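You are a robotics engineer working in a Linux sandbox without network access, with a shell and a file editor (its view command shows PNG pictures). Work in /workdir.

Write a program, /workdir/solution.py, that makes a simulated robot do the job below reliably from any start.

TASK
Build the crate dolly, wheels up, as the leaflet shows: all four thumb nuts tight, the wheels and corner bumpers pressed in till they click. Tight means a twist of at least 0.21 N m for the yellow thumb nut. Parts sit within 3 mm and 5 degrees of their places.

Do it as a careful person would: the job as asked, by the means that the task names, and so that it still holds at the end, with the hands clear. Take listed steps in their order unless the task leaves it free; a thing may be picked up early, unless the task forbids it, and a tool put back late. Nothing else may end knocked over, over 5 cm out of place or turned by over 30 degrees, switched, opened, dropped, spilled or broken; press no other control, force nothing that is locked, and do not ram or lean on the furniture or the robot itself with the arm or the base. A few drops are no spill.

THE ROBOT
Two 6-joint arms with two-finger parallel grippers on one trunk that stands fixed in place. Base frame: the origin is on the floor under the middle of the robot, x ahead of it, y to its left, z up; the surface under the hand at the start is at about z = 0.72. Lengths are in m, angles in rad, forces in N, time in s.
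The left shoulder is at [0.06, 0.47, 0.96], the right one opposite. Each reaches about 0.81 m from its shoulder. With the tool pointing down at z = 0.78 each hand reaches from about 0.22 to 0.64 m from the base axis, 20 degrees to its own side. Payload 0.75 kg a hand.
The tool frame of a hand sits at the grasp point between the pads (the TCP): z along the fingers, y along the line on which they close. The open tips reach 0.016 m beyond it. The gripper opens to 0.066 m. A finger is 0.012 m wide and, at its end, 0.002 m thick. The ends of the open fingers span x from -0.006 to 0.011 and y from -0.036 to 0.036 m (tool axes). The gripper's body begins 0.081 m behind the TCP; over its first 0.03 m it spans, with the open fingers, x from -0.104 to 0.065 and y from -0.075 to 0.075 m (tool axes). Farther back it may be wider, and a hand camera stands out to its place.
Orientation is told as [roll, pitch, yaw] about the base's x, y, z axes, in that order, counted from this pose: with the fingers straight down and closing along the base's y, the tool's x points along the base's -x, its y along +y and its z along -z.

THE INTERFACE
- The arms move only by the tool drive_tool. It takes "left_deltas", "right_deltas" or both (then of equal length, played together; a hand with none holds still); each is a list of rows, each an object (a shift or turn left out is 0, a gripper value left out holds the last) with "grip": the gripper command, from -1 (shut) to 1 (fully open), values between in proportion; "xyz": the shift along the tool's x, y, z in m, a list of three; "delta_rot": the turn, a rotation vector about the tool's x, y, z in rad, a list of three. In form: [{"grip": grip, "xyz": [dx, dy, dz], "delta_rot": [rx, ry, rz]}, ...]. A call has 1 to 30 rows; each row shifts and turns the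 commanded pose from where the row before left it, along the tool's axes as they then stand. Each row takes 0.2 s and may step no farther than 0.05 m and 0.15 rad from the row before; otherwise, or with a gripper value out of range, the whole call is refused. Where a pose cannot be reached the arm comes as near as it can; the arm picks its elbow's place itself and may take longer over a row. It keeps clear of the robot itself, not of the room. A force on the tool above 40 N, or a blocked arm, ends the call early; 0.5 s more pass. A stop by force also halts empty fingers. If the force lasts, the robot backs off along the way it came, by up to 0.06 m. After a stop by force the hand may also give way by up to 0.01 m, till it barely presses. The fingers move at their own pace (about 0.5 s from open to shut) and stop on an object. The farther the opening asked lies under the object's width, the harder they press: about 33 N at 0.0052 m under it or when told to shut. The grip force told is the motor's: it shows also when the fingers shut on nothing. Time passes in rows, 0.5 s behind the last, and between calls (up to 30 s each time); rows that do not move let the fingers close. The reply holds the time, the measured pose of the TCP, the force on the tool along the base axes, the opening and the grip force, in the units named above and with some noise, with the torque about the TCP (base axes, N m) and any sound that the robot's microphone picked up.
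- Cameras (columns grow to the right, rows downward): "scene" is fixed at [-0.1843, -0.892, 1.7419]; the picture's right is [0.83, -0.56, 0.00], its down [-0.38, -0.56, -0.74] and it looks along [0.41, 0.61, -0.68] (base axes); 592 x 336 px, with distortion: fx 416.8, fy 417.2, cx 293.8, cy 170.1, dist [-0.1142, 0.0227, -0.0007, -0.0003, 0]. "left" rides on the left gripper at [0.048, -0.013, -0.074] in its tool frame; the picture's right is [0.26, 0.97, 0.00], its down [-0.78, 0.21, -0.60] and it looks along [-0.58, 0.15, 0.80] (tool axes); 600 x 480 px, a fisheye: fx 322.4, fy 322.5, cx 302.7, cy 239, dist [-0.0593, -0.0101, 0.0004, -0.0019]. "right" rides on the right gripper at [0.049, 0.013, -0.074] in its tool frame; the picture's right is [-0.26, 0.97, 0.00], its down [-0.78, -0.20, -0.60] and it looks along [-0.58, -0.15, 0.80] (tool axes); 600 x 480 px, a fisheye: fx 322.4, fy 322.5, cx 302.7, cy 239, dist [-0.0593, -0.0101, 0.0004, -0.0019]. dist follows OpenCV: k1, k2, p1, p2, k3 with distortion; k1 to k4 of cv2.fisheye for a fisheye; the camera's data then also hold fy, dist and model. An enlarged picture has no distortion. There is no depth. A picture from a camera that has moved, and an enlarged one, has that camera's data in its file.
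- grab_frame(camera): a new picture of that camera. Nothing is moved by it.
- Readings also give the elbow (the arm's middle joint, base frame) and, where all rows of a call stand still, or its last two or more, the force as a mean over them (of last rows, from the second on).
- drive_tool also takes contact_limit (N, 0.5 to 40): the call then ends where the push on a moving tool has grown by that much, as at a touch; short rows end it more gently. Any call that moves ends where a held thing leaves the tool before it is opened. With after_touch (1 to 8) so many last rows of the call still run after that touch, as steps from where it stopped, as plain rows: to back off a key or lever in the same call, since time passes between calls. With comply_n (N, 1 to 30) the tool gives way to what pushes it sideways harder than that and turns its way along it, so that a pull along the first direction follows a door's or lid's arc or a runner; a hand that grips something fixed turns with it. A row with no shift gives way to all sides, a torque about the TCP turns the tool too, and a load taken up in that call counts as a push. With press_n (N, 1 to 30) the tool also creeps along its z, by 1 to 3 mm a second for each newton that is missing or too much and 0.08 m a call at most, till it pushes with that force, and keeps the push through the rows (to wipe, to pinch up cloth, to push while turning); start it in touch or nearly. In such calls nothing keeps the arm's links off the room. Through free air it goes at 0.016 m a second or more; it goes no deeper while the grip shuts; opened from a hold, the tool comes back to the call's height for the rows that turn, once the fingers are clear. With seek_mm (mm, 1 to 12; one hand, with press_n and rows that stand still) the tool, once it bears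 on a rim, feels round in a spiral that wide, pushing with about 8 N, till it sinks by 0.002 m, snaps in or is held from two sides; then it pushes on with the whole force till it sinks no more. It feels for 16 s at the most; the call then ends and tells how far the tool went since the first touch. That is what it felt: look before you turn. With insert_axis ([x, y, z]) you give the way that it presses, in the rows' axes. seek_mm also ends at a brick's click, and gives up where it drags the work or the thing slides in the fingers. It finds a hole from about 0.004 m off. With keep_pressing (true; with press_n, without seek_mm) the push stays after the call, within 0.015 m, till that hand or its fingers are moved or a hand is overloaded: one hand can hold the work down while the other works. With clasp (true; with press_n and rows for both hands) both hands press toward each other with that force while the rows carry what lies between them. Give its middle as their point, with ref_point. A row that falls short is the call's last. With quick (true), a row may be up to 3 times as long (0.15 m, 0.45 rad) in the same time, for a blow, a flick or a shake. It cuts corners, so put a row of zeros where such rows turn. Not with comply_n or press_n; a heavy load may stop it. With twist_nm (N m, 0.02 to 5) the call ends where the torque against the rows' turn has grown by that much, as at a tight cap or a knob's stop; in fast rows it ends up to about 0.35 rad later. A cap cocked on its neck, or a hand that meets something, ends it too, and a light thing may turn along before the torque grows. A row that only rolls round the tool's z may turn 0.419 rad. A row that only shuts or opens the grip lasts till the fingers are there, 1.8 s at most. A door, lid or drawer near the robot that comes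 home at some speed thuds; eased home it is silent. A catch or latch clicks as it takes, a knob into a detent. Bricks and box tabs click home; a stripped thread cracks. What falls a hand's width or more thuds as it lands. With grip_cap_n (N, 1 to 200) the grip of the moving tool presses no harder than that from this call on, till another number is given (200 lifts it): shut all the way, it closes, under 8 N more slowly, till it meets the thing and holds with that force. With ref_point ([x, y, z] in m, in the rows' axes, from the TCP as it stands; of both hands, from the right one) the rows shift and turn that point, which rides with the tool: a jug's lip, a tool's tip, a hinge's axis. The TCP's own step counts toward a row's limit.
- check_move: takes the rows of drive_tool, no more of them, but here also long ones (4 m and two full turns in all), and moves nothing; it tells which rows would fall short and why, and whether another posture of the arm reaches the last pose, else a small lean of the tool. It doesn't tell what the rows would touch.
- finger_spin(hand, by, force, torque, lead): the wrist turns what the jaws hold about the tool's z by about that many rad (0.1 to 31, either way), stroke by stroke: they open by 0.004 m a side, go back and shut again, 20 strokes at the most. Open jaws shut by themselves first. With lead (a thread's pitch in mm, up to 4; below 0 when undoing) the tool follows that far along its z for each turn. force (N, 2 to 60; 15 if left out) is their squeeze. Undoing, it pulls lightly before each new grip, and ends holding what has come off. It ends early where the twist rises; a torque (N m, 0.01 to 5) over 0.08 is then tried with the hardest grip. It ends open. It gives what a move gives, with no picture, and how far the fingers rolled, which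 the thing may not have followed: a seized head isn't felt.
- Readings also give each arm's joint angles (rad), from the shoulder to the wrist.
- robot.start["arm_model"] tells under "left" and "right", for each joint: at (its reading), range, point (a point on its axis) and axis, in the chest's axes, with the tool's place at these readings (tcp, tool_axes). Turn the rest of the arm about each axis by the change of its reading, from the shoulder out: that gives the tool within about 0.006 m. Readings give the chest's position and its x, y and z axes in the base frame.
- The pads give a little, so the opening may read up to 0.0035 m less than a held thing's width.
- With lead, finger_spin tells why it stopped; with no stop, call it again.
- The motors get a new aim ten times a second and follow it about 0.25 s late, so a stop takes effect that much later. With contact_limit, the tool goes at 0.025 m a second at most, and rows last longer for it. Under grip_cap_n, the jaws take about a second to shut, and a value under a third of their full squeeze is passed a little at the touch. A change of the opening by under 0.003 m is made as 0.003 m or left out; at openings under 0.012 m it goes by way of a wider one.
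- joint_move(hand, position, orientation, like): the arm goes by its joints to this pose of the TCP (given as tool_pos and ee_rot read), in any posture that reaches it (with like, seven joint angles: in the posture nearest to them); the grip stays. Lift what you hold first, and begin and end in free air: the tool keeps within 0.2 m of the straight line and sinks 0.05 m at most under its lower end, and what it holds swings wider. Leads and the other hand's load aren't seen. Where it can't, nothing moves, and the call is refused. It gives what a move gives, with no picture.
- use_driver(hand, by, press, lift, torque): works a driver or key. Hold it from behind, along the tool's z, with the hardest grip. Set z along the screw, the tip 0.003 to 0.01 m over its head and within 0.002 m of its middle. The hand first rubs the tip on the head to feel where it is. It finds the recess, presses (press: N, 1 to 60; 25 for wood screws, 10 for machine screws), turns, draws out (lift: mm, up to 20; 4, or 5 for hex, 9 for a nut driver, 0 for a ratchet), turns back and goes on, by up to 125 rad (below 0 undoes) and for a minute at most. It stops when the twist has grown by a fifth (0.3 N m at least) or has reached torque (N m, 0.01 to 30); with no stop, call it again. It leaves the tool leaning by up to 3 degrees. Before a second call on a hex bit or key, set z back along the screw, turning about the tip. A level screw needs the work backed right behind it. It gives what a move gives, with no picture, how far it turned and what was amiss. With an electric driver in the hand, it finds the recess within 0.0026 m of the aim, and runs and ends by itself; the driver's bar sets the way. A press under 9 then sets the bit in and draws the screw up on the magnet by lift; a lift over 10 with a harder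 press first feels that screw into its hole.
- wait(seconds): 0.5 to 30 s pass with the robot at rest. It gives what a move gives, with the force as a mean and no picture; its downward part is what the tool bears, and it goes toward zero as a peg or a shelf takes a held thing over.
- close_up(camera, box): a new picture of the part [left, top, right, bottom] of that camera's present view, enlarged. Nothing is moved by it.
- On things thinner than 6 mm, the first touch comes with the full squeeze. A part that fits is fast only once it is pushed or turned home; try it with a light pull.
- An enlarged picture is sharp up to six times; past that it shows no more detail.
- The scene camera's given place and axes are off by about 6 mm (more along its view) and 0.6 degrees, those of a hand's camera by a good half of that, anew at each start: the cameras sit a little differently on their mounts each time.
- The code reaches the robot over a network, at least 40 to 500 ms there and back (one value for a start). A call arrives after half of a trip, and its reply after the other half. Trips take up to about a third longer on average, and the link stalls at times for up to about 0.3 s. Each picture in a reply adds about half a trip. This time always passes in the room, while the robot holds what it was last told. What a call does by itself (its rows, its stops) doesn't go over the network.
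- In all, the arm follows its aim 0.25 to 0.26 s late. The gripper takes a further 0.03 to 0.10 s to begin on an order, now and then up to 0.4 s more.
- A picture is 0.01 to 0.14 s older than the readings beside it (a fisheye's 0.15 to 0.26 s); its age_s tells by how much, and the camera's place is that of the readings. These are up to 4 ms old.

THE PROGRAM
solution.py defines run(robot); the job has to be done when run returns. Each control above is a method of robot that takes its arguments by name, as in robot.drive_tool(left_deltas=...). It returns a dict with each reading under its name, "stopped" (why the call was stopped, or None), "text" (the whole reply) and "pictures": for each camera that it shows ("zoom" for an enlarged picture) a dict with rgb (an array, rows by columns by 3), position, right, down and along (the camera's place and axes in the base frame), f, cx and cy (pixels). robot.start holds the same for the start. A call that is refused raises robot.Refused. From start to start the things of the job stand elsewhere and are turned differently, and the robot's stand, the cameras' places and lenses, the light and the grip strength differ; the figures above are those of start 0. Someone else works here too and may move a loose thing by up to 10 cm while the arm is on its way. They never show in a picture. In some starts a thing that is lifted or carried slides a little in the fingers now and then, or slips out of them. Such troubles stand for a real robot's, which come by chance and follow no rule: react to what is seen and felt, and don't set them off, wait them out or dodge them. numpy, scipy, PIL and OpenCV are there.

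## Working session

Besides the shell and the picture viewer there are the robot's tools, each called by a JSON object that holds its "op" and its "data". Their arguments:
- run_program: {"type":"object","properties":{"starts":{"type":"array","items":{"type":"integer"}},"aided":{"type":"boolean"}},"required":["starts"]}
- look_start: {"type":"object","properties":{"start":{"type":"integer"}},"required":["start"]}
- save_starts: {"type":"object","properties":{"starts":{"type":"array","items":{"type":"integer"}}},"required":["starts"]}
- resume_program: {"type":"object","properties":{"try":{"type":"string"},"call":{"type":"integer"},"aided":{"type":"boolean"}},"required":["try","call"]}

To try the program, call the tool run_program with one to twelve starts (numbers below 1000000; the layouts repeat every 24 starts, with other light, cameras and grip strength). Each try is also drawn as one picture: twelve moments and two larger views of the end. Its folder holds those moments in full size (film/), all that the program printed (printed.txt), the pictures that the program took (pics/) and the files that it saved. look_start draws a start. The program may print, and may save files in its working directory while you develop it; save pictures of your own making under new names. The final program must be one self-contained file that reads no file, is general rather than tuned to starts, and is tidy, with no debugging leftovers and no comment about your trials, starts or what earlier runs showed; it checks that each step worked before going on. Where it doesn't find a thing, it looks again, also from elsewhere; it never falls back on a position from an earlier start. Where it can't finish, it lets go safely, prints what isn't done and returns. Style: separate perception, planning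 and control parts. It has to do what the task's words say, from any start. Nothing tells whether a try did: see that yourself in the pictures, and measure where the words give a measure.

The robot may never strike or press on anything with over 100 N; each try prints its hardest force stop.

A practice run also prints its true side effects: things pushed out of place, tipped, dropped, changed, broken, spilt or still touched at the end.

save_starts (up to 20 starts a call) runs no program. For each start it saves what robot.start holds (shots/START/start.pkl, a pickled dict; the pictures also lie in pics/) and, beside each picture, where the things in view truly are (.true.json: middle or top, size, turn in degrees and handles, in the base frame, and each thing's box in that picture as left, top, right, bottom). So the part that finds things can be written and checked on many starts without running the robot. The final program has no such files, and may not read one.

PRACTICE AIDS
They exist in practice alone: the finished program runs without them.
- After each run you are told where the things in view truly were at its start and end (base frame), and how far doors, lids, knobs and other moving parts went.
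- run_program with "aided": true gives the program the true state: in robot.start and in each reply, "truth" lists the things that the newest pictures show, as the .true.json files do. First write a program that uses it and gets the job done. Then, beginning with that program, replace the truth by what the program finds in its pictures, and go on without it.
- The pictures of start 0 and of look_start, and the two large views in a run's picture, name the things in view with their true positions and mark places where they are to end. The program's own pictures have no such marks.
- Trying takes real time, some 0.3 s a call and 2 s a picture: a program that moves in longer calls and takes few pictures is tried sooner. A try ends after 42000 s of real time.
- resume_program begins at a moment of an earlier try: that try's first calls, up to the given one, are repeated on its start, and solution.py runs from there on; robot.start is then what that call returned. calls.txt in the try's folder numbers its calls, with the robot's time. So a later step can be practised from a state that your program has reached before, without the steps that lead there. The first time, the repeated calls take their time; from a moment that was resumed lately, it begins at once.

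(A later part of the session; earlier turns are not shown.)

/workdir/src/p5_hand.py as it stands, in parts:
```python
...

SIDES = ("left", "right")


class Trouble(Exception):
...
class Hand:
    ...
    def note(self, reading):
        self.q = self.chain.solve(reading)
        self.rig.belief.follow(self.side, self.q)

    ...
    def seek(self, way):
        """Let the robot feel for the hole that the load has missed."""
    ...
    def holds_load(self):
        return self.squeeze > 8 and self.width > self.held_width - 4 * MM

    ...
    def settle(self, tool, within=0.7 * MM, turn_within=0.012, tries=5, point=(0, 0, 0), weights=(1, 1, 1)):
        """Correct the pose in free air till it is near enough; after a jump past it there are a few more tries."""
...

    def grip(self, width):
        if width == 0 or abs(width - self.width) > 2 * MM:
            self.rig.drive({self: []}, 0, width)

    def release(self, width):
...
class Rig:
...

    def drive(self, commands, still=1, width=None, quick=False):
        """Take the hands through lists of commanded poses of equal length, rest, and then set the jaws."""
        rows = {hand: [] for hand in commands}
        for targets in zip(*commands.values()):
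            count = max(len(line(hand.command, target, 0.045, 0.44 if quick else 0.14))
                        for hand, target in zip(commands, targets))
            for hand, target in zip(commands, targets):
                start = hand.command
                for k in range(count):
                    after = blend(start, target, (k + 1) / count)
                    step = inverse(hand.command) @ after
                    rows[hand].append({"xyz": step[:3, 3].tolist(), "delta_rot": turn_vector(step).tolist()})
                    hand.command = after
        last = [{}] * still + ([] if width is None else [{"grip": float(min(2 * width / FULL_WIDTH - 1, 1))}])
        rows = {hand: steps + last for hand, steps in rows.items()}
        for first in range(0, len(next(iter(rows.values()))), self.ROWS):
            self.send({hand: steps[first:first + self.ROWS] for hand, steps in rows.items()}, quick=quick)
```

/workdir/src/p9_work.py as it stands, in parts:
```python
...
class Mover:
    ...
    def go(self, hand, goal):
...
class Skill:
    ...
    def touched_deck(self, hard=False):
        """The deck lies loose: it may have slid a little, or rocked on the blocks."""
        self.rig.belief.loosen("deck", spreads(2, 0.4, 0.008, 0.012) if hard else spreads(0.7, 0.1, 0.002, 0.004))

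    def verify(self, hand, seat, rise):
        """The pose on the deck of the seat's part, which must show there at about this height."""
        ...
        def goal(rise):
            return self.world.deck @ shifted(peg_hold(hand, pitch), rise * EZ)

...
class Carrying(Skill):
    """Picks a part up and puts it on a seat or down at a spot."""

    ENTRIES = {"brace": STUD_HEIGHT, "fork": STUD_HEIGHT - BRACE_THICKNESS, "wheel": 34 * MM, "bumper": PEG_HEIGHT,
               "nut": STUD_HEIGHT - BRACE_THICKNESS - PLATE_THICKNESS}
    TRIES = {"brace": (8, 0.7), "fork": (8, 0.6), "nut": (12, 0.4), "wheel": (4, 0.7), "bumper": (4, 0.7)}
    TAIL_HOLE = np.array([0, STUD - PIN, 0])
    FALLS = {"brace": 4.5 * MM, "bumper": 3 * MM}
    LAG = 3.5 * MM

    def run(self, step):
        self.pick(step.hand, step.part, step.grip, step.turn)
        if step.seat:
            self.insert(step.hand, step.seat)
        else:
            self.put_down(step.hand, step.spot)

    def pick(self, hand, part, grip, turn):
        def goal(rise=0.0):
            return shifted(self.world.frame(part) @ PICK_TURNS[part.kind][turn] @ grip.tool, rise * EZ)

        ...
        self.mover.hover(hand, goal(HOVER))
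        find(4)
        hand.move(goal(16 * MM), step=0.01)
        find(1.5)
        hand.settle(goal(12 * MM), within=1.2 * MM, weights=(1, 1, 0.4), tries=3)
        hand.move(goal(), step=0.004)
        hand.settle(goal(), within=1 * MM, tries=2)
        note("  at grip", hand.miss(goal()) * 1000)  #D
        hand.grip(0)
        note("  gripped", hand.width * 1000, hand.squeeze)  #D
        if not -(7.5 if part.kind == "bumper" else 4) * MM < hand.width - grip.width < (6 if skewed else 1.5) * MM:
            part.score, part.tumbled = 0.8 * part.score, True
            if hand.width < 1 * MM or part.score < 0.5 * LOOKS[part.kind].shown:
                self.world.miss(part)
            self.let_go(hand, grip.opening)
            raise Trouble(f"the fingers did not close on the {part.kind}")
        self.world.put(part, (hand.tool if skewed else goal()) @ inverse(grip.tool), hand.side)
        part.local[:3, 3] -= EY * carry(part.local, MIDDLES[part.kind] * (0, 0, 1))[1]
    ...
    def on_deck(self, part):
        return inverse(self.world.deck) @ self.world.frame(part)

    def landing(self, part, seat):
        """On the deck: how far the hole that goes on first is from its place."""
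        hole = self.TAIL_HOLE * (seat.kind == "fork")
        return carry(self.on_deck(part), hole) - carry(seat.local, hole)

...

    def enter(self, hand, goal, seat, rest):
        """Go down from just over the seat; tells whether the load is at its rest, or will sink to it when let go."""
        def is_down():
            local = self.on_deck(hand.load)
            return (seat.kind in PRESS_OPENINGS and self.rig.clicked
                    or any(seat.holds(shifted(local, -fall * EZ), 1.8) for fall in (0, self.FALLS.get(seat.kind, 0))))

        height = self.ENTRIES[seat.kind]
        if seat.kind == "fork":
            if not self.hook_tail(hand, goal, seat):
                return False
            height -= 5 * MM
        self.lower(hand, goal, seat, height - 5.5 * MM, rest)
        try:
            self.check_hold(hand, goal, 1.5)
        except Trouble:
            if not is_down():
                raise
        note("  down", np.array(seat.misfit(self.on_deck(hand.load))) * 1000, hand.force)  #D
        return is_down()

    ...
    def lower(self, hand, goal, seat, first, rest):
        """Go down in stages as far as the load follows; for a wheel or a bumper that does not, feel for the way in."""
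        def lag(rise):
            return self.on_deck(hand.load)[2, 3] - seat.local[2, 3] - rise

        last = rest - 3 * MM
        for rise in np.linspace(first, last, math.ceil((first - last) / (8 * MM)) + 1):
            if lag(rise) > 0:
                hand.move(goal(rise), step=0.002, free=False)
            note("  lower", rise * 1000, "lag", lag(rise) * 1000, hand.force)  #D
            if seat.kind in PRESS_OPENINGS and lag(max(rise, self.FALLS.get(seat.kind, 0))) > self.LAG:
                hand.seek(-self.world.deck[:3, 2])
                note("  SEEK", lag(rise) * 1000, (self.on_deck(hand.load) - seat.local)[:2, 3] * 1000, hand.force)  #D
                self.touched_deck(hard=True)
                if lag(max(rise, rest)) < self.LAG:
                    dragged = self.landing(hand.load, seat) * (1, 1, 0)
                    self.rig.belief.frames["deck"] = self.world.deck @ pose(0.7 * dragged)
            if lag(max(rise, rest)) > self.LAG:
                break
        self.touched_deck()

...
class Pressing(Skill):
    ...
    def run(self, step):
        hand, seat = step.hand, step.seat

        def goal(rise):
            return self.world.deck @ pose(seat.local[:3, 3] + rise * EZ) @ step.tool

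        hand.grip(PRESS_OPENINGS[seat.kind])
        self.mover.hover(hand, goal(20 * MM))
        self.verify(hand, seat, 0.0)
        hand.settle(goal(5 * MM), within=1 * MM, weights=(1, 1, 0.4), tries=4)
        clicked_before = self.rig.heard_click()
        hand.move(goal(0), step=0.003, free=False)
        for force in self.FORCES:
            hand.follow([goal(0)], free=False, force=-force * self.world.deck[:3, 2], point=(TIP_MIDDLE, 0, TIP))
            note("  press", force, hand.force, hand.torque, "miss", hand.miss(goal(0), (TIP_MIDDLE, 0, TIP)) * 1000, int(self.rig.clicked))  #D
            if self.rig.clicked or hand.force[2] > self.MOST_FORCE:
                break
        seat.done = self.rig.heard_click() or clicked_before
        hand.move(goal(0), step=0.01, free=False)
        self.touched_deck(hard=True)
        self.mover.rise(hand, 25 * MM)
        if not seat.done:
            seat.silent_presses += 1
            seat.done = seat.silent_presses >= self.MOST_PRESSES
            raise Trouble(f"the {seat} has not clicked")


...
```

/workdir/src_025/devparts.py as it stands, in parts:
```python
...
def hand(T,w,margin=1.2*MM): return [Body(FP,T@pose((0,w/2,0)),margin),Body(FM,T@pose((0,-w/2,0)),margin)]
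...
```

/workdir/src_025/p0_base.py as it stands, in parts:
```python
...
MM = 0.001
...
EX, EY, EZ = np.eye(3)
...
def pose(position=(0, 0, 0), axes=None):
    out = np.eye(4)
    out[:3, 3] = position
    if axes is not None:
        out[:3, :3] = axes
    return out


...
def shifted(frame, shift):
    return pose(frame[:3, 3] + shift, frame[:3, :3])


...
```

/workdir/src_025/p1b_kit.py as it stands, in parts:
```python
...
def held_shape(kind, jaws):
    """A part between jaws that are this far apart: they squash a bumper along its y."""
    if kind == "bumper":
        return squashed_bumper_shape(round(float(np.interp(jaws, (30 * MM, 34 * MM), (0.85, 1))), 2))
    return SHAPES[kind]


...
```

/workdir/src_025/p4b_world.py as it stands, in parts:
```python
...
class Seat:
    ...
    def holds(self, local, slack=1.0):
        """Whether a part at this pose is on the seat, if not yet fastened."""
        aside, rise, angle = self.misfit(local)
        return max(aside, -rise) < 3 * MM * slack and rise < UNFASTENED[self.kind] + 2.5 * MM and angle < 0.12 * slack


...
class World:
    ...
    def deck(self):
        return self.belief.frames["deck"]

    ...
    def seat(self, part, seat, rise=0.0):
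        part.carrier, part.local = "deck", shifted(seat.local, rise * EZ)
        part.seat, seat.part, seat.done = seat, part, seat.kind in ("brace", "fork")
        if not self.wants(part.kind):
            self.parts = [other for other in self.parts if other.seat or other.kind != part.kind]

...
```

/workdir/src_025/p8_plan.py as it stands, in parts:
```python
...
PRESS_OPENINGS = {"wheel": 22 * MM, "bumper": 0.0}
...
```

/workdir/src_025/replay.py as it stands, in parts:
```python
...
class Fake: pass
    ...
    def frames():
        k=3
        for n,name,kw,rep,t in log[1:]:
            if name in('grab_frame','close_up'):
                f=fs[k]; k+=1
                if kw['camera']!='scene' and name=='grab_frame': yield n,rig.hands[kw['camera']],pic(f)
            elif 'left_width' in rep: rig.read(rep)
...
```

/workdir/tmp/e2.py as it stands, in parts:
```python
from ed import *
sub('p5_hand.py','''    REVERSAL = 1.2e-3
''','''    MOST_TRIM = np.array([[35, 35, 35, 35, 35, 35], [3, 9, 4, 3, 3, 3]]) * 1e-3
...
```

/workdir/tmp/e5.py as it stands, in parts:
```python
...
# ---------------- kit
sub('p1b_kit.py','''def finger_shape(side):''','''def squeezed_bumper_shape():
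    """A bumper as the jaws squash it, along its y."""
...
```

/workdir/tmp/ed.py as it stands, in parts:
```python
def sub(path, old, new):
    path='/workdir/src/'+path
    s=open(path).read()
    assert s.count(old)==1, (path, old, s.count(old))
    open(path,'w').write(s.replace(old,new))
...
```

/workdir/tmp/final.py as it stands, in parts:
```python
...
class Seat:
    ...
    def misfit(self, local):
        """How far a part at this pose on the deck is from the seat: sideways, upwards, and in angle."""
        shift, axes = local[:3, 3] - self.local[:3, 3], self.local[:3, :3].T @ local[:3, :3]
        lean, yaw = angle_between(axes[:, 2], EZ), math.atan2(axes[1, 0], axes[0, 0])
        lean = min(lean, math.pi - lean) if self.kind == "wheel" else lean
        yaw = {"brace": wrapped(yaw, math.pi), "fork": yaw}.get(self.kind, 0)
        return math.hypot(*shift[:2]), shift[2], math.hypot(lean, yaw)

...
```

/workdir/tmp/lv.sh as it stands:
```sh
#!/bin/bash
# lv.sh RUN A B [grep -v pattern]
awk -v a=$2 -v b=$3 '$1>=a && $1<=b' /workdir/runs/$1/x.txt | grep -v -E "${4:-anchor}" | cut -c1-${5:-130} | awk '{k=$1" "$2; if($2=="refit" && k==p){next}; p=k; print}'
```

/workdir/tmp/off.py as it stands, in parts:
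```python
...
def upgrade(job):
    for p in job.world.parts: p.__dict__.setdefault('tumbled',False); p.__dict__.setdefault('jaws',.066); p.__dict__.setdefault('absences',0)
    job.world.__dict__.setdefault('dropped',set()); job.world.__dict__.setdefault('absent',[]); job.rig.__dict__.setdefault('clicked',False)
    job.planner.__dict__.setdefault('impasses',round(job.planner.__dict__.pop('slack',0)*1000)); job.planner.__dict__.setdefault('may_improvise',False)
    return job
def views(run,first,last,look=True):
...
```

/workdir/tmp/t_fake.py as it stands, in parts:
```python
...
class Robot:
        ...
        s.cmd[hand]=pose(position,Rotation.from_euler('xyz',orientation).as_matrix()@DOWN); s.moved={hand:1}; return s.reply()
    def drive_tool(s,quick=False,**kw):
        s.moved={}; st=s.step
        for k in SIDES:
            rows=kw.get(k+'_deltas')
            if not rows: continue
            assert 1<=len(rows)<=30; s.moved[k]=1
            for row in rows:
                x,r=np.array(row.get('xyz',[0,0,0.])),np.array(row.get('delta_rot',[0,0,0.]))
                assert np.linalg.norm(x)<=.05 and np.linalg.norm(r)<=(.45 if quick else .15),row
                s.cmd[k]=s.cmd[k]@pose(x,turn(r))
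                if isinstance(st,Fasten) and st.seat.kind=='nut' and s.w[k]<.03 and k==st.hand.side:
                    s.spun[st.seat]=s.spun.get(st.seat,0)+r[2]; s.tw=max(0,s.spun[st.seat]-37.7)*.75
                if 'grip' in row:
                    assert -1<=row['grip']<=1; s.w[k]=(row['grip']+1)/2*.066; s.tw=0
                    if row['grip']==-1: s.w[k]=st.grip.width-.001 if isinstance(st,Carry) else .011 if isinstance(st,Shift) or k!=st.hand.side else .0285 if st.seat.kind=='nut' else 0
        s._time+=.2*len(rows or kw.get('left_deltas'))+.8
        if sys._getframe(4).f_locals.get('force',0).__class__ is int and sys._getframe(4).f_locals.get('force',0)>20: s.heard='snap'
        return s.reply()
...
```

```bash
cd /workdir; cat src/p6_sight.py
```

```text
from p0_base import *
from p1b_kit import *
from p3_view import *
from p4b_world import *
from p5_hand import *
# ======================================================================
# Perception: finding the deck and the parts
# ======================================================================

TABLE_LOW, TABLE_HIGH = np.array([0.225, -0.74]), np.array([0.80, 0.68])
SCATTER = MAT_HALF + (0.075, 0.23)


def table_grid(cell, low=TABLE_LOW, high=TABLE_HIGH):
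    xs, ys = np.meshgrid(np.arange(low[0], high[0], cell), np.arange(low[1], high[1], cell), indexing="ij")
    return np.stack([xs, ys, np.full_like(xs, MAT_TOP)], -1)


def rectangles(votes, grid, half, rim, yaws):
    """For each yaw: the best match and its pose, for a rectangle with votes for it inside and against it on its rim."""
    cell, reach = grid[1, 0, 0] - grid[0, 0, 0], math.hypot(*half) + 2 * rim
    around = table_grid(cell, (-reach, -reach), (reach + cell / 2,) * 2)
    for yaw in yaws:
        beyond = (np.abs(around @ about_z(yaw * DEG))[..., :2] - half).max(-1)
        pattern = np.where(beyond < 0, 1, np.where(beyond < rim, -1, 0)).astype(np.float32)
        match = cv2.filter2D(np.float32(votes), -1, pattern / np.abs(pattern).sum(), borderType=cv2.BORDER_CONSTANT)
        yield match.max(), pose(grid.reshape(-1, 3)[match.argmax()], about_z(yaw * DEG))


def best_of(scored):
    return max(scored, key=lambda item: item[0], default=(0.0, None))


def find_deck(views):
    """The pose of the blue rectangle of the deck's size."""
    grid = table_grid(5 * MM, TABLE_LOW - 0.08) + DECK_THICKNESS * EZ
    votes, voters = np.zeros(grid.shape[:2]), np.zeros(grid.shape[:2])
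    for view in views:
        pixels = view.project(grid)
        blue = view.sample(view.colour("blue"), pixels)
        seen = view.sees(grid.reshape(-1, 3)).reshape(blue.shape)
        seen &= (blue > 0.5) | (view.sample(view.tone, pixels).mean(2) > 4.2)
        votes += seen * (2 * blue - 1)
        voters += seen
    return best_of(rectangles(votes / np.maximum(voters, 1), grid, DECK_HALF, 0.035, range(-45, 46, 3)))[1]


def resting(kind, tilts, turns, period=2 * math.pi, axis=EY):
    """Poses of a part that lies on the plane z = 0 with its middle over the origin."""
    points = SHAPES[kind].edges[:, :3]
    middle = (points.min(0) + points.max(0)) / 2
    poses = []
    for tilt in tilts:
        for yaw in np.arange(turns) * period / turns:
            axes = about_z(yaw) @ turn(axis * tilt * DEG)
            poses.append(pose(np.r_[-(axes @ middle)[:2], -(points @ axes[2]).min()], axes))
    return poses


class Looks:
    """How to find one kind of part: its colour, the size and height of that patch, and the ways it may lie."""

    def __init__(self, colour, size, height, least, shown, reach=0.0, level=(), leaning=(), fallen=()):
        self.colour, self.size, self.height, self.least, self.shown = colour, size, height, least, shown
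        self.level, self.leaning, self.fallen = level, leaning, fallen
        self.shifts = table_grid(3.6 * MM, (-reach, -reach), (reach + MM,) * 2).reshape(-1, 3) * (1, 1, 0)


LOOKS = {
    "brace": Looks("light", 0.02, 0.010, 0.9, 0.45),
    "fork": Looks("brass", 0.018, 0.012, 0.25, 0.38, 0.036, resting("fork", [0], 36),
                  fallen=resting("fork", [25, -25, 65, -65, 90, -90], 24)
                  + resting("fork", [-32, -15, 15, 147], 24, axis=EX)),
    "nut": Looks("yellow", 0.013, 0.014, 0.3, 0.45, 0.011, resting("nut", [0], 1), resting("nut", [36], 12),
                 resting("nut", [90], 10)),
    "wheel": Looks("red", 0.015, 0.027, 0.1, 0.45, 0.018,
                   resting("wheel", [0], 1) + resting("wheel", [90], 12, math.pi), resting("wheel", [30], 10)),
    "bumper": Looks("dark", 0.016, 0.013, 0.7, 0.6, 0.011, resting("bumper", [0], 1), resting("bumper", [15], 8),
                    resting("bumper", [90], 10)),
}
FACES = {"nut": ((NUT_HEIGHT, 6 * MM), np.arange(6.2, 11.5, 0.4) * MM),
         "bumper": ((BUMPER_HEIGHT, 0.0), np.arange(4, 10, 0.4) * MM)}
HINTED = {"brace": 0.2, "bumper": 0.42}
SWINGS = {"brace": 0.08 * np.arange(1, 5), "fork": 0.2 * np.arange(1, 5)}


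def is_overturned(view, kind, frame):
    """Whether a level nut or bumper shows its other face than this pose has it; only the underside bears a ring."""
    if kind not in FACES or abs(frame[2, 2]) < 0.9 or distance(frame[:3, 3], view.eye) > 0.24:
        return False
    (top, underside), radii = FACES[kind]
    upright = frame[2, 2] > 0
    points = carry(frame, [circle(radius, top if upright else underside, 32) for radius in radii])
    tone = view.sample(view.tone, view.project(points)).mean(2)
    tone = (tone + np.roll(tone, 1, axis=1) + np.roll(tone, -1, axis=1)) / 3
    steps = np.abs(tone[4:] - tone[:-4]).max(0)[view.sees(points[-1])]
    return len(steps) > 12 and (np.median(steps) > 0.08) == upright


def dark_holes(view, frame, slides=np.zeros(1)):
    """For a brace that is slid so far along its length: how much darker than their rims its four holes are."""
    middles = (slides[:, None] + (-PIN, -STUD, STUD, PIN)).reshape(-1, 1, 1) * EY + BRACE_THICKNESS * EZ
    inner, outer = (view.sample(view.tone, view.project(carry(frame, middles + circle(radius, 0, 8)))).mean(2)
                    for radius in (2 * MM, 7.5 * MM))
    return (np.clip(outer.min(1) - inner.mean(1), 0, 0.6) * view.sees(carry(frame, middles[:, 0]))).reshape(-1, 4)


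def slide_to_holes(view, frame):
    """How far along its length a brace at this pose has to slide for its holes to lie on dark spots."""
    slides = np.arange(-70, 71) * MM
    return slides[np.argmax(dark_holes(view, frame, slides).sum(1) - 0.25 * ramp(np.abs(slides), 0, 10 * MM))]


def spreads(along, up, lean, yaw):
    return np.array([along * MM, along * MM, up * MM, lean, lean, yaw])


class Sight:
    """Takes pictures with the hands and keeps the belief and the world up to date with them."""

    PLAIN, SHOWN, FAINT, GONE = 0.43, 0.36, 0.29, 0.2
    RANGE, FOCUS = 0.36, 0.06

    def __init__(self, rig, world):
        self.rig, self.belief, self.world = rig, rig.belief, world
        self.calibrated = set()
        self.gains = {camera: white_balance(picture) for camera, picture in rig.robot.start["pictures"].items()}
        for side, hand in rig.hands.items():
            view = View(rig.robot.start["pictures"][side])
            hand.given_mount = hand.mount = inverse(read_pose(rig.robot.start, side)) @ view.frame

    def grab(self, camera, picture=None):
        return View(picture or self.rig.robot.grab_frame(camera=camera)["pictures"][camera], self.gains[camera])

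    def take(self, hand, picture=None):
        view = self.grab(hand.side, picture)
        hand.note(view.frame @ inverse(hand.given_mount))
        self.place(hand, view)
        return view

    def place(self, hand, view):
        tool = hand.tool
        view.frame, view.hand = tool @ hand.mount, hand
        view.blockers = [*finger_bodies(tool, hand.width + 0.5 * MM, 2.5 * MM), TRUNK]

    def calibrate(self, view):
        """Find how the camera sits on its mount from where it shows the fingers."""
        hand = view.hand
        view.frame, view.blockers = hand.mount, []
        fit = fit_bodies(view, finger_bodies(np.eye(4), hand.width, -0.3 * MM), hand.mount[:3, 3],
                         spreads(3, 3, 0.004, 0.004))
        note("calibrate", hand.side, fit.support, fit.twist * 1000)  #D
        if fit.support > self.SHOWN:
            hand.mount = inverse(fit.motion) @ hand.mount
            self.calibrated.add(hand.side)
        self.place(hand, view)

    def fit_carrier(self, view, name, doubt):
        seated = [part for part in self.world.parts if part.seat] if name == "deck" else []
        bodies = [self.world.body(name), *(self.world.body(part, weight=0.4) for part in seated)]
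        pivot = view.hand.tool[:3, 3]
        spread = np.linalg.cholesky(self.belief.spread(view.hand.side, name, pivot, doubt))
        return fit_bodies(view, bodies, pivot, spread, self.world.bodies(2.5 * MM, without=(name, *seated)))

    def anchor(self, view, name, doubt=3):
        """Fit the mat or the deck, and learn from it where it and the hand are."""
        hand, fit = view.hand, self.fit_carrier(view, name, doubt)
        if fit.count < 40 or fit.support < self.SHOWN:
            note("  anchor", name, "FAILED", fit.support, fit.count) if fit.count >= 40 else None  #D
            return False
        used = self.belief.learn(hand.side, name, fit)  #D
        #R self.belief.learn(hand.side, name, fit)
        note("  anchor", name, fit.support, fit.count, fit.twist * 1000, "doubt %d" % used if used else "")  #D
        self.place(hand, view)
        return True

    def look(self, hand):
        view = self.take(hand)
        if hand.side not in self.calibrated and not hand.load:
            self.calibrate(view)
        view.shows_deck, view.shows_mat = self.anchor(view, "deck"), self.anchor(view, "mat")
        return view

    def look_at_deck(self, hand):
        """A look that must find the deck, even if it has been pushed a little."""
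        view = self.look(hand)
        if not view.shows_deck:
            self.belief.loosen("deck", spreads(4, 1, 0.01, 0.03))
            if not self.anchor(view, "deck", doubt=8):
                self.world.deck_found = False
                raise Trouble("the deck is not where it was")
        return view

    def regain_deck(self, view, guess):
        """Fit the deck from a rough guess; if it does not show plainly there, the belief stays as it was."""
        frame, covariance = self.world.deck, self.belief.covariance.copy()
        self.belief.place("deck", guess, spreads(14, 2.5, 0.02, 0.1))
        for _ in range(2):
            fit = self.fit_carrier(view, "deck", 0)
            self.belief.place("deck", fit.motion @ self.world.deck, spreads(5, 2, 0.015, 0.03))
        note("  regain", fit.support, fit.count, twist_between(frame, self.world.deck) * 1000)  #D
        if fit.support > self.PLAIN and fit.count > 300:
            return self.anchor(view, "deck")
        self.belief.frames["deck"], self.belief.covariance = frame, covariance
        return False

    def refit(self, view, part, spread, frame=None):
        """The part's pose near the given or the known one, and the share of its outline that bears it out."""
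        frame = self.world.frame(part) if frame is None else frame
        fit = fit_bodies(view, [Body(part.shape, frame)], carry(frame, MIDDLES[part.kind]), spread,
                         self.world.bodies(without=(part,)))
        note("  refit", part.kind, fit.support, fit.count, fit.twist * 1000)  #D
        show(view, part.kind, [Body(part.shape, fit.motion @ frame)], self.world.bodies(without=(part,)))  #D
        return fit.motion @ frame, fit.support * (fit.count > 15)

    def on_level_ground(self, kind, frame):
        points = carry(frame, PART_POINTS[kind])
        return np.ptp(self.world.ground(points)) < 1 * MM and not self.world.over_deck(points).any()

    def levelled(self, kind, frame):
        """The pose, put right if the part lies almost level on level ground."""
        for way in (EZ, -EZ, unit(frame[:3, 2] * (1, 1, 0)))[:3 if kind == "wheel" else 2]:
            if angle_between(frame[:3, 2], way) < 0.1:
                lean = turn_vector(turn_onto(frame[:3, 2], way))
                frame = twisted(frame, np.r_[0, 0, 0, lean], carry(frame, MIDDLES[kind]))
                gap = carry(frame, SHAPES[kind].edges[:, :3])[:, 2].min() - self.world.ground(frame[:3, 3])
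                return shifted(frame, -gap * EZ) if abs(gap) < 5 * MM else frame
        return frame

    def right_way_up(self, view, kind, frame, support, others):
        """The pose that was fitted, or that of the part turned over if the view shows it so."""
        if support < self.PLAIN or not is_overturned(view, kind, frame):
            return frame
        note("  OVERTURNED", kind, frame[:3, 3] * 1000, frame[2, 2])  #D
        frame = self.levelled(kind, frame @ pose((0, 0, FACES[kind][0][0]), DOWN))
        return self.rated(view, kind, frame, others, spreads(4, 2, 0.03, 0.03))[1]

    def refit_level(self, view, part, within):
        frame = self.world.frame(part)
        frame = self.levelled(part.kind, frame) if part.carrier == "mat" else frame
        return self.refit(view, part, spreads(within, 0.4 * within + 0.5, 0.01, 0.015 * within), frame)

    def refit_brace(self, view, part, within):
        """Its long edges fit even if it has slid along them or leans a little, so its holes are looked for too."""
        frame, support = self.refit_level(view, part, within)
        slide = slide_to_holes(view, frame)
        if abs(slide) < 5 * MM and not part.tumbled:
            return frame, support
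        spread = np.kron(np.eye(2), frame[:3, :3]) * (2 * MM, 4 * MM, 2 * MM, 0.02, 0.08, 0.02)
        return self.refit(view, part, spread, frame @ pose(slide * EY))

    def locate(self, view, part, within):
        """Refit a loose part that the hand is to take; False if it is not there."""
        frame = self.world.frame(part)
        if part.kind == "brace":
            frame, support = self.refit_brace(view, part, within)
        elif self.on_level_ground(part.kind, frame):
            frame, support = self.refit_level(view, part, within)
        else:
            frame, support = self.refit(view, part, spreads(within, 0.5 * within + 0.5, 0.03 * within, 0.015 * within))
        if part.tumbled:
            frame = self.right_way_up(view, part.kind, frame, support, self.world.bodies(without=(part,)))
        if support > self.FAINT:
            self.world.put(part, frame)
        return support > self.FAINT

    def locate_load(self, view, within):
        """Refit the part in the hand, which can only have slid or swung between the pads; False if it does not show.

        A nut's size tells its distance too poorly to correct that by a little.
        """
        part, tool = view.hand.load, view.hand.tool
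        part.jaws = view.hand.width

        def fitted(within, swing=0.0, fixed_depth=False):
            frame = twisted(self.world.frame(part), np.r_[0, 0, 0, swing * tool[:3, 1]], carry(tool, PADS))
            middle, spread = carry(frame, MIDDLES[part.kind]), np.zeros((6, 6))
            ray = unit(middle - view.eye)
            spread[:3, :3] = tool[:3, :3] * np.array([within, 0.6, within]) * MM
            spread[3:, 3:] = tool[:3, :3] * np.array([0.015, 0.025 * within, 0.012])
            spread[:3, 3:] = np.cross(spread[3:, 3:].T, middle - tool[:3, 3]).T
            spread[:3] -= 0.87 * fixed_depth * np.outer(ray, ray @ spread[:3])
            frame, support = self.refit(view, part, spread, frame)
            return support - 0.08 * (swing != 0), frame

        support, frame = fitted(within, fixed_depth=part.kind == "nut" and within < 3)
        if support < self.PLAIN:
            swings = SWINGS.get(part.kind, 0.25 * np.arange(1, 6))
            support, frame = best_of([(support + 0.02, frame), fitted(3 * within),
                                      *(fitted(3, swing) for swing in (*swings, *-swings))])
        if support > self.FAINT:
            self.world.put(part, frame, view.hand.side)
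        return support > self.FAINT

    def share_seen(self, view, kind, frame, others):
        """How much of a part at this pose nothing hides."""
        return view.sees(carry(frame, SHAPES[kind].outline(carry(inverse(frame), view.eye))[0][::5]), others).mean()

    def from_above(self, view, kind, others=()):
        """A grid over the table, the cells that are seen, and how far each stands out in this kind's colour."""
        looks, cell = LOOKS[kind], 4 * MM
        middle = np.clip(view.eye[:2], TABLE_LOW, TABLE_HIGH)
        grid = table_grid(cell, np.maximum(TABLE_LOW - 0.04, middle - 0.36), np.minimum(TABLE_HIGH, middle + 0.36))
        grid[..., 2] = self.world.ground(grid) + looks.height
        seen = view.sees(grid.reshape(-1, 3), others).reshape(grid.shape[:2]).astype(np.float32)
        colour = view.sample(view.colour(looks.colour), view.project(grid))
        inner, outer = (cv2.GaussianBlur(colour * seen, (0, 0), size) / (cv2.GaussianBlur(seen, (0, 0), size) + 1e-3)
                        for size in (0.5 * looks.size / cell, 1.8 * looks.size / cell))
        return grid, seen, (inner - outer) * seen

    def patches(self, view, kind):
        """Places on the table that stand out in the colour of this kind of part."""
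        grid, _, contrast = self.from_above(view, kind)
        peaks = (contrast > LOOKS[kind].least) & (contrast >= cv2.dilate(contrast, np.ones((9, 9), np.uint8)))
        peaks &= self.in_scatter(grid)
        return grid[peaks][np.argsort(-contrast[peaks])]

    def in_scatter(self, points):
        """Whether a part may have got to these points; further out stand the table's other things."""
        x, y, _ = np.moveaxis(carry(inverse(self.world.mat), points), -1, 0)
        return (x < SCATTER[0]) & (np.abs(y) < SCATTER[1]) & (points[..., 0] > TABLE_LOW[0])

    def bars(self, view):
        """The poses of bars of a brace's size that are light, or that hide the blue of the deck."""
        grid, seen, contrast = self.from_above(view, "brace", self.world.bodies(5 * MM, without=("deck",)))
        hides_deck = (0.6 - view.sample(view.colour("blue"), view.project(grid))) * seen * self.world.over_deck(grid)
        for votes, count in ((np.clip(contrast, -0.5, 0.5), 3), (hides_deck, 1)):
            for _ in range(count):
                bars = sorted(rectangles(votes, grid, BRACE_HALF, 0.012, range(0, 180, 3)), key=lambda bar: -bar[0])
                yield from (shifted(frame, -4 * MM * EZ) for _, frame in bars[:2])
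                votes = votes * (np.abs(carry(inverse(bars[0][1]), grid)[..., 0]) > BRACE_HALF[0])

    def find_brace(self, view):
        """The score and the pose of the bar that is most like a brace; only its holes make that sure."""
        def fitted(frame):
            spread = np.kron(np.eye(2), frame[:3, :3]) * (6 * MM, 20 * MM, 6 * MM, 0.05, 0.2, 0.03)
            return self.rated(view, "brace", frame, self.world.bodies(), spread)

        fits = [fitted(frame) for frame in self.bars(view)]
        slides = [(frame, slide_to_holes(view, frame)) for _, frame in fits]
        fits += [fitted(frame @ pose(slide * EY)) for frame, slide in slides if abs(slide) > 5 * MM]
        return best_of((score * (0.3, 0.7, 1, 1, 1)[(dark_holes(view, frame) > 0.08).sum()], frame)
                       for score, frame in fits)

    def rated(self, view, kind, frame, others, spread, search=True):
        """The score and the pose of the best fit near this pose."""
        fit = fit_bodies(view, [Body(SHAPES[kind], frame)], carry(frame, MIDDLES[kind]), spread, others, search)
        return fit.support * min(1, 1.3 * self.share_seen(view, kind, fit.motion @ frame, others)), fit.motion @ frame

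    def best_pose(self, view, kind, ground, rests, others):
        """The best fit of a part that lies near this point in one of these ways."""
        shifts, trials = LOOKS[kind].shifts, []
        for rest in rests:
            frame = shifted(rest, ground)
            outline = Outline(view, [Body(SHAPES[kind], frame)], spacing=5.0)
            if len(outline) > 10:
                outline.thin_out(70, np.random.default_rng(0))
                moves = view.project(outline.points[:, None] + shifts) - outline.pixels[:, None]
                scores = outline.scores(moves.astype(np.float32), 4)
                trials.append((scores.max(), shifted(frame, shifts[scores.argmax()])))
        frames = [frame for _, frame in sorted(trials, key=lambda trial: -trial[0])[:3]]
        tight, wide = spreads(3.2, 1.5, 0.03, 0.1), spreads(3.2, 4, 0.12, 0.1)
        return best_of(self.rated(view, kind, frame, others, tight if self.on_level_ground(kind, frame) else wide,
                                  search=False) for frame in frames)

    def identify(self, view, kind, point, without, thorough):
        """The score and the pose of a part of this kind near the point: on the ground, or on top of something."""
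        looks, world = LOOKS[kind], self.world
        others = [body for body in world.bodies(without=without) if distance(body.frame[:2, 3], point[:2]) < 0.3]
        at_edge = world.over_mat(point, 0.03) and not world.over_mat(point, -0.03)
        ways = [(looks.level, 0.0), (looks.leaning, 0.03), (looks.fallen, 0.07)][:3 if thorough else 1 + at_edge]
        best = (0.0, None)
        for lift in (0, 10, 26)[:3 if thorough and world.over_deck(point) else 1]:
            ground = point + (view.eye - point) * lift * MM / (view.eye - point)[2] - looks.height * EZ
            for rests, handicap in ways:
                if best[0] < looks.shown + 0.25 and (handicap == 0 or best[0] > 0.1):
                    score, frame = self.best_pose(view, kind, ground, rests, others)
                    best = best_of([best, (score - handicap - 0.002 * lift, frame)])
        score, frame = best
        return score, self.right_way_up(view, kind, frame, score, others) if kind in world.dropped else frame

    def recheck(self, view, part):
        """Refit a loose part that should be in plain view, and forget it if it is not there."""
        frame = self.world.frame(part)
        if distance(frame[:3, 3], view.eye) > 0.8 * self.RANGE or not (view.shows_deck or view.shows_mat):
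            return
        share = self.share_seen(view, part.kind, frame, self.world.bodies(without=(part,)))
        if share > 0.75:
            frame, support = self.refit(view, part, spreads(4, 1.5, 0.02, 0.04))
            if support < self.GONE:
                note("FORGET", part.kind, frame[:3, 3] * 1000)  #D
                self.world.forget(part)
            elif support * share > 0.85 * part.score:
                self.world.put(part, frame)
                part.score = max(part.score, support * share)

    def admit(self, kind, score, frame):
        """Add a part that was found, unless a surer one is in that place, or the hand has twice found none there."""
        def clashes(other):
            return (world.is_at(other, kind, frame) or world.body(other).distance(carry(frame, CORES[kind])).min() < 0
                    or Body(part.shape, frame).distance(carry(world.frame(other), CORES[other.kind])).min() < 0)

        world = self.world
        part = next((old for old in world.absent if old not in world.parts and world.is_at(old, kind, frame)),
                    Part(kind, "mat", frame))
        if part.absences >= 2:
            return
        part.score = score
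        world.put(part, frame)
        part.tumbled = kind in world.dropped
        seats = [seat for seat in world.seats
                 if part.carrier == "deck" and seat.kind == kind and not seat.part and seat.holds(part.local)]
        rivals = [other for other in (world.loose() if seats else world.parts) if not other.held and clashes(other)]
        if any(other.seat or other.score - LOOKS[other.kind].shown > score - LOOKS[kind].shown for other in rivals):
            return
        world.parts = [other for other in world.parts if other not in rivals] + [part]
        note("ADMIT", kind, score, frame[:3, 3] * 1000, "tilt %.0f" % (angle_between(frame[:3, 2], EZ) / DEG), [seat.name for seat in seats])  #D
        for seat in seats:
            world.seat(part, seat, max(0, seat.misfit(part.local)[1]) * (kind == "nut"))

    def scan_seats(self, view, kind):
        """Admit the parts that sit unknown on their seats."""
        for seat in self.world.seats:
            frame = self.world.deck @ seat.local
            if seat.kind == kind and not seat.part and distance(frame[:3, 3], view.eye) < 0.8 * self.RANGE:
                score, frame = best_of(self.rated(view, kind, shifted(frame, rise * EZ), self.world.bodies(),
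                                                  spreads(1, 2, 0.015, 0.015)) for rise in {0.0, UNFASTENED[kind]})
                if score > LOOKS[kind].shown:
                    self.admit(kind, score, frame)

    def sightings(self, view, kind, focus):
        """The places, the scores and the poses of what may be loose parts of this kind that are not surely known."""
        world = self.world
        if kind == "brace":
            score, frame = self.find_brace(view)
            yield frame[:3, 3], score, frame
            return
        for point in self.patches(view, kind):
            unsure = [part for part in world.loose() if part.score < LOOKS[part.kind].shown + 0.12]
            known = [world.body(part, 5 * MM if focus is None or part.kind == kind else -1 * MM)
                     for part in world.parts if part not in unsure]
            if kind == "bumper":
                known.append(Body(SHAPES["fixtures"], world.mat, 8 * MM))
            if distance(point, view.eye) < self.RANGE and view.sees(point[None], known)[0]:
                thorough = focus is not None and (kind != "fork" or distance(point[:2], focus[:2]) < self.FOCUS)
                yield (point, *self.identify(view, kind, point, unsure, thorough))

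    def is_on_table(self, kind, frame):
        lowest = carry(inverse(self.world.mat) @ frame, PART_POINTS[kind])[:, 2].min()
        return self.in_scatter(frame[:3, 3] - 0.01 * EX) and lowest > -MAT_THICKNESS - 7 * MM

    def scan(self, view, kinds=KINDS[1:], focus=None):
        """Bring the list of parts up to date with a view; gives the places that are worth a closer look.

        With a focus, the point that is looked at, the parts may lie in any way and on their seats.
        """
        doubtful = []
        for part in self.world.loose():
            self.recheck(view, part)
        for kind in filter(self.world.wants, kinds):
            if focus is not None:
                self.scan_seats(view, kind)
            for point, score, frame in self.sightings(view, kind, focus):
                if score > LOOKS[kind].shown and self.world.wants(kind) and self.is_on_table(kind, frame):
                    self.admit(kind, score, frame)
                elif score >= HINTED.get(kind, -1):
                    doubtful.append(point)
        return doubtful

    def place_deck_and_mat(self, pictures):
        """A first guess from the start's pictures; the braces are first looked for on the mat's blocks."""
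        views = [self.take(hand, pictures[side]) for side, hand in self.rig.hands.items()]
        deck = find_deck([*views, self.grab("scene", pictures["scene"])])
        self.belief.place("deck", deck, spreads(15, 0.3, 0.001, 0.04))
        self.belief.place("mat", deck @ inverse(DECK_HOME), spreads(3, 0.3, 0.0005, 0.005))
        self.belief.tie("mat", "deck", (1, 1, 0, 0, 0, 1))
        for side in (1, -1):
            self.world.parts.append(Part("brace", "mat", pose((BLOCK_X, side * BRACE_HOME, BLOCK_HEIGHT)), 0.6))
```

```bash
cd /workdir/tmp; bash lv.sh 025_start102 1205 1226 'anchor' 200; grep -n "UNFASTENED" ../src/*.py
```

```text
1205   at grip [-0.1  0.6  0.7  0.4 -0.5 -1.5]
1206   gripped 31.70 26.90
1208 go right 25 [ 434.9 -304.5  807.3] lean 12 q [ 4.4  5.6 16.6 -0.8 11.8 -3.6] miss [ 0.4 -1.4  0.6  1.1 -5.   2.9]
1209   refit bumper 0.85 64 [ -0.3  -0.5   0.2  16.4 -11.4   0.9]
1211   refit bumper 0.88 67 [-0.1 -0.   0.2 -4.3  6.7 -0.4]
1212   lined up [-0.3 -0.5  0.3  3.3 -3.   2.5]
1213   lower 7.30 lag 3.75 [0.4 1.4 9.5]
1214 STOP ['stopped in row 3 (right hand): it sank and bears again, or is held from two sides; the commanded pose is now the measured one']
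1215   SEEK -2.87 [ 0.1 -0.2] [ 0.3 -0.7 -2.8]
1216   lower 2.15 lag 2.19 [-4.6 -2.4  5.6]
1217   lower -3.00 lag 7.14 [-9.5 -3.6 16.6]
1218   refit bumper 0.51 68 [ -0.5  -0.5   1.5 -42.   30.6   0.4]
1218   down [ 0.1  4.8 45.2] [-9.5 -3.6 16.6]
1221   refit bumper 0.64 65 [ -0.3   0.2   5.9 -10.5   5.3  -0.4]
1221   verify bumper near right [ 0.4  5.9 11.7]
1221 TROUBLE the near right bumper is not on its seat 
1221 CHECKPOINT t=1990 cpu=146
1221 SEARCH bumper 0
1223 go right 7 [ 413.4 -326.3  872.2] lean 0 q [ 3.7  2.4 19.2 -0.  10.4  1.4] miss [ 0.7  1.2 -0.6 -0.7 -1.1 -1.4]
1224 ADMIT bumper 0.74 [ 431.5 -308.5  745.7] tilt 0 []
1224 CHECKPOINT t=1995 cpu=147
1224 STEP carry right bumper [-111.1 -185.8    3.8] grip 0 cost 1.0 to near right
1226 go right 10 [ 433.9 -303.9  811.3] lean 0 q [ 4.   4.3 18.5 -0.1  9.2 -6.8] miss [ 1.   1.  -1.1  1.4 -3.6  0.5]
../src/p4b_world.py:8:UNFASTENED = {"brace": 0.0, "fork": 0.0, "nut": 7.5 * MM, "wheel": 1 * MM, "bumper": 1 * MM}
../src/p4b_world.py:53:        return max(aside, -rise) < 3 * MM * slack and rise < UNFASTENED[self.kind] + 2.5 * MM and angle < 0.12 * slack
../src/p6_sight.py:427:                                                  spreads(1, 2, 0.015, 0.015)) for rise in {0.0, UNFASTENED[kind]})
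../src/p9_work.py:197:        entry, rest = self.ENTRIES[seat.kind], UNFASTENED[seat.kind] * (seat.kind == "nut")
```

```bash
cd /workdir/tmp; cat > e1.py <<'E'
from ed import *
sub('p4b_world.py','"wheel": 1 * MM, "bumper": 1 * MM}','"wheel": 1 * MM, "bumper": 4.5 * MM}')
sub('p1b_kit.py','np.interp(jaws, (30 * MM, 34 * MM), (0.85, 1))','np.interp(jaws, (30 * MM, 35.5 * MM), (0.86, 1))')
sub('p9_work.py','''    FALLS = {"brace": 4.5 * MM, "bumper": 3 * MM}
    LAG = 3.5 * MM
''','''    SQUEEZES = {"bumper": 13}
    BRACE_FALL, LAG = 4.5 * MM, 3.5 * MM
''')
sub('p9_work.py','''        hand.grip(0)
        note("  gripped"''','''        hand.grip(0, self.SQUEEZES.get(part.kind, FULL_SQUEEZE))
        note("  gripped"''')
sub('p9_work.py','''    def enter(self, hand, goal, seat, rest):
        """Go down from just over the seat; tells whether the load is at its rest, or will sink to it when let go."""
        def is_down():
            local = self.on_deck(hand.load)
            return (seat.kind in PRESS_OPENINGS and self.rig.clicked
                    or any(seat.holds(shifted(local, -fall * EZ), 1.8) for fall in (0, self.FALLS.get(seat.kind, 0))))

        height''','''    def is_down(self, part, seat):
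        """Whether the load is at its rest, or will sink to it when let go."""
        falls = (0, self.BRACE_FALL * (seat.kind == "brace"))
        return (seat.kind in PRESS_OPENINGS and self.rig.clicked
                or any(seat.holds(shifted(self.on_deck(part), -fall * EZ), 1.8) for fall in falls))

    def enter(self, hand, goal, seat, rest):
        """Go down from just over the seat; tells whether the load got there."""
        height''')
sub('p9_work.py','''            if not is_down():''','''            if not self.is_down(hand.load, seat):''')
sub('p9_work.py','''        return is_down()''','''        return self.is_down(hand.load, seat)''')
sub('p9_work.py','''            if seat.kind in PRESS_OPENINGS and lag(max(rise, self.FALLS.get(seat.kind, 0))) > self.LAG:
                hand.seek(-self.world.deck[:3, 2])
                note("  SEEK", lag(rise) * 1000, (self.on_deck(hand.load) - seat.local)[:2, 3] * 1000, hand.force)  #D
                self.touched_deck(hard=True)
                if lag(max(rise, rest)) < self.LAG:
                    dragged = self.landing(hand.load, seat) * (1, 1, 0)
                    self.rig.belief.frames["deck"] = self.world.deck @ pose(0.7 * dragged)
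''','''            if seat.kind in PRESS_OPENINGS and lag(max(rise, rest)) > self.LAG and not self.is_down(hand.load, seat):
                hand.seek(-self.world.deck[:3, 2])
                note("  SEEK", lag(rise) * 1000, (self.on_deck(hand.load) - seat.local)[:2, 3] * 1000, hand.force)  #D
                self.touched_deck(hard=True)
                if lag(max(rise, rest)) < self.LAG:
                    dragged = self.landing(hand.load, seat) * (1, 1, 0)
                    self.rig.belief.frames["deck"] = self.world.deck @ pose(0.7 * dragged)
                if self.is_down(hand.load, seat):
                    break
''')
sub('p5_hand.py','''SIDES = ("left", "right")
''','''SIDES = ("left", "right")
FULL_SQUEEZE = 200
''')
sub('p5_hand.py','return self.squeeze > 8 and','return self.squeeze > 6 and')
sub('p5_hand.py','''    def grip(self, width):
        if width == 0 or abs(width - self.width) > 2 * MM:
            self.rig.drive({self: []}, 0, width)
''','''    def grip(self, width, squeeze=FULL_SQUEEZE):
        if width == 0 or abs(width - self.width) > 2 * MM:
            self.rig.drive({self: []}, 0, width, grip_cap_n=squeeze)
''')
sub('p5_hand.py','def drive(self, commands, still=1, width=None, quick=False):','def drive(self, commands, still=1, width=None, quick=False, **options):')
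sub('p5_hand.py','in rows.items()}, quick=quick)','in rows.items()}, quick=quick, **options)')
E
python3 e1.py; sed -i 's/    return job$/    for h in job.rig.hands.values():\n        if not hasattr(h,"drift"): h.drift=np.zeros(3); h.trim=np.zeros((2,6))\n    job.sight.__dict__.setdefault("gains",{c:np.ones(3) for c in ("left","right","scene")})\n    return job/' off.py; sed -n 14,26p off.py; sed -n 1,110p ../src/p3_view.py
```

```text
    p=json.load(open(f[:-4]+'.json')); p['rgb']=cv2.imread(f)[:,:,::-1].copy(); return p
def talk(on=True): devlog.S.f=sys.stdout if on else None
def upgrade(job):
    for p in job.world.parts: p.__dict__.setdefault('tumbled',False); p.__dict__.setdefault('jaws',.066); p.__dict__.setdefault('absences',0)
    job.world.__dict__.setdefault('dropped',set()); job.world.__dict__.setdefault('absent',[]); job.rig.__dict__.setdefault('clicked',False)
    job.planner.__dict__.setdefault('impasses',round(job.planner.__dict__.pop('slack',0)*1000)); job.planner.__dict__.setdefault('may_improvise',False)
    for h in job.rig.hands.values():
        if not hasattr(h,"drift"): h.drift=np.zeros(3); h.trim=np.zeros((2,6))
    job.sight.__dict__.setdefault("gains",{c:np.ones(3) for c in ("left","right","scene")})
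    return job
def views(run,first,last,look=True):
    d='/workdir/runs/'+run; P=pics(run) if glob.glob(d+'/pics/*') else {}
    cks=[int(f[-8:-4]) for f in glob.glob(d+'/s[0-9]*.pkl')]
from p0_base import *
from p1_shape import *
# ======================================================================
# Perception: pictures, and fitting shapes to their edges
# ======================================================================

COLOUR_TRUST = np.array([0, 0.9, 0.6, 0.7, 0.4, 0.8, 0.8])
CLIPPED = 248


def edge_strength(gradient):
    """0 for the grain of a picture, towards 1 for a plain edge."""
    square = np.maximum(gradient - 0.006, 0) ** 2
    return square / (square + 0.022 ** 2)


def tones(rgb):
    return cv2.GaussianBlur(np.log(rgb.astype(np.float32) + 20), (0, 0), 0.8)


def white_balance(picture):
    """Gains for red, green and blue that turn the commonest tint of a picture's light parts into grey."""
    pixels = np.asarray(picture["rgb"], float)[::3, ::3].reshape(-1, 3)
    pixels = pixels[(pixels.max(1) < CLIPPED) & (pixels.min(1) > 30)]
    red, _, blue = np.log(pixels / pixels[:, 1:2]).T
    tints = np.arange(-0.8, 0.81, 0.02)
    counts = np.histogram2d(red, blue, bins=tints - 0.01, weights=pixels.min(1) ** 2)[0]
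    column, row = cv2.minMaxLoc(cv2.GaussianBlur(counts, (0, 0), 2))[3]
    return np.exp([-tints[row], 0, -tints[column]])


class View:
    """One picture with its lens and the pose of its camera."""

    BINS = 8

    def __init__(self, picture, gains=(1, 1, 1)):
        self.rgb, self.gains = np.asarray(picture["rgb"]), np.float32(gains)
        self.height, self.width = self.rgb.shape[:2]
        self.model = picture.get("model") if picture.get("dist") is not None else None
        self.dist = picture.get("dist")
        self.focal = np.array([picture["f"], picture.get("fy", picture["f"])], float)
        self.centre = np.array([picture["cx"], picture["cy"]], float)
        axes = np.array([picture["right"], picture["down"], picture["along"]], float).T
        self.frame = pose(picture["position"], Rotation.from_matrix(axes).as_matrix())
        self.blockers = []
        self.tone = tones(self.rgb)
        self._cache = {}

    @property
    def eye(self):
        return self.frame[:3, 3]

    def project(self, points):
        local = (np.asarray(points, float) - self.eye) @ self.frame[:3, :3]
        if self.model == "fisheye":
            off_axis = np.maximum(np.hypot(local[..., 0], local[..., 1]), 1e-9)
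            angle = np.minimum(np.arctan2(off_axis, local[..., 2]), 1.5)
            flat = local[..., :2] * (self._fisheye(angle) / off_axis)[..., None]
        else:
            flat = local[..., :2] / np.maximum(local[..., 2:], 1e-4)
            if self.model:
                flat = self._radial(flat)
        return flat * self.focal + self.centre

    def _fisheye(self, angle):
        k1, k2, k3, k4 = self.dist
        square = angle * angle
        return angle * (1 + square * (k1 + square * (k2 + square * (k3 + square * k4))))

    def _radial(self, flat):
        k1, k2, p1, p2, k3 = self.dist
        x, y = flat[..., 0], flat[..., 1]
        square = np.minimum(x * x + y * y, 1.5)
        gain = 1 + square * (k1 + square * (k2 + square * k3))
        return np.stack([x * gain + 2 * p1 * x * y + p2 * (square + 2 * x * x),
                         y * gain + 2 * p2 * x * y + p1 * (square + 2 * y * y)], -1)

    def contains(self, pixels, border=3):
        inside = ((pixels[..., 0] > border) & (pixels[..., 0] < self.width - 1 - border)
                  & (pixels[..., 1] > border) & (pixels[..., 1] < self.height - 1 - border))
        if self.model == "fisheye":
            inside &= np.linalg.norm(pixels - self.centre, axis=-1) < 0.49 * self.width
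        return inside

    def sees(self, points, bodies=()):
        seen = self.contains(self.project(points))
        for body in (*self.blockers, *bodies):
            if seen.any():
                seen[seen] = ~body.hides(self.eye, points[seen])
        return seen

    def sample(self, image, pixels):
        """The image's values at a table of pixels."""
        return cv2.remap(image, np.asarray(pixels, np.float32), None, cv2.INTER_LINEAR,
                         borderMode=cv2.BORDER_REPLICATE)

    def cached(self, key, make):
        if key not in self._cache:
            self._cache[key] = make()
        return self._cache[key]

    def chroma(self):
        """Yellowness and redness without the camera's and the light's cast; a clipped channel counts as the lightest."""
        balanced, clipped = self.rgb * self.gains, self.rgb >= CLIPPED
        red, green, blue = cv2.split(tones(np.where(clipped, balanced.max(2, keepdims=True), balanced)))
        yellowness, redness = (red + green) / 2 - blue, red - green
        grey = (np.abs(yellowness) < 0.15) & (np.abs(redness) < 0.15) & (green > 4.5) & ~clipped.any(2)
        if grey.sum() > 2000:
            yellowness -= np.median(yellowness[grey][::7])
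```

```bash
cd /workdir/tmp; cat > e1.py <<'E'
from ed import *
sub('p5_hand.py','self.rig.drive({self: []}, 0, width, grip_cap_n=squeeze)','self.rig.drive({self: []}, 0, width, squeeze)')
sub('p5_hand.py','def drive(self, commands, still=1, width=None, quick=False, **options):','def drive(self, commands, still=1, width=None, squeeze=FULL_SQUEEZE, quick=False):')
sub('p5_hand.py','''        for first in range(0, len(next(iter(rows.values()))), self.ROWS):''','''        options = {"grip_cap_n": squeeze} if width == 0 else {}
        for first in range(0, len(next(iter(rows.values()))), self.ROWS):''')
sub('p3_view.py','''"""Yellowness and redness without the camera's and the light's cast; a clipped channel counts as the lightest."""''','''"""Yellowness and redness without the picture's cast; a clipped channel counts as the lightest."""''')
sub('p9_work.py','''        self.verify(hand, seat, 0.0)
        hand.settle(goal(5 * MM), within''','''        rise = seat.misfit(self.verify(hand, seat, 0.0))[1]
        hand.settle(goal(max(5 * MM, rise + 2 * MM)), within''')
E
python3 e1.py; sed -i 's/def drive_tool(s,quick=False,\*\*kw):/def drive_tool(s,quick=False,**kw):/' t_fake.py; time python3 t_fake.py 0 1 10; cd ..; python3 build.py final tmp/final.py; python3 tmp/lint.py tmp/final.py; awk 'length>120' tmp/final.py
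```

```text
The dolly is built.
0 calls 981 time 1629 troubles 0
The dolly is built.
1 calls 981 time 1661 troubles 0
The dolly is built.
10 calls 1074 time 1829 troubles 0
3245 lines
once: ['__len__', '__str__']
undefined: ['refusal']
attr never read: []
twice: []
real	0m47.525s
user	0m44.309s
sys	0m3.155s
```

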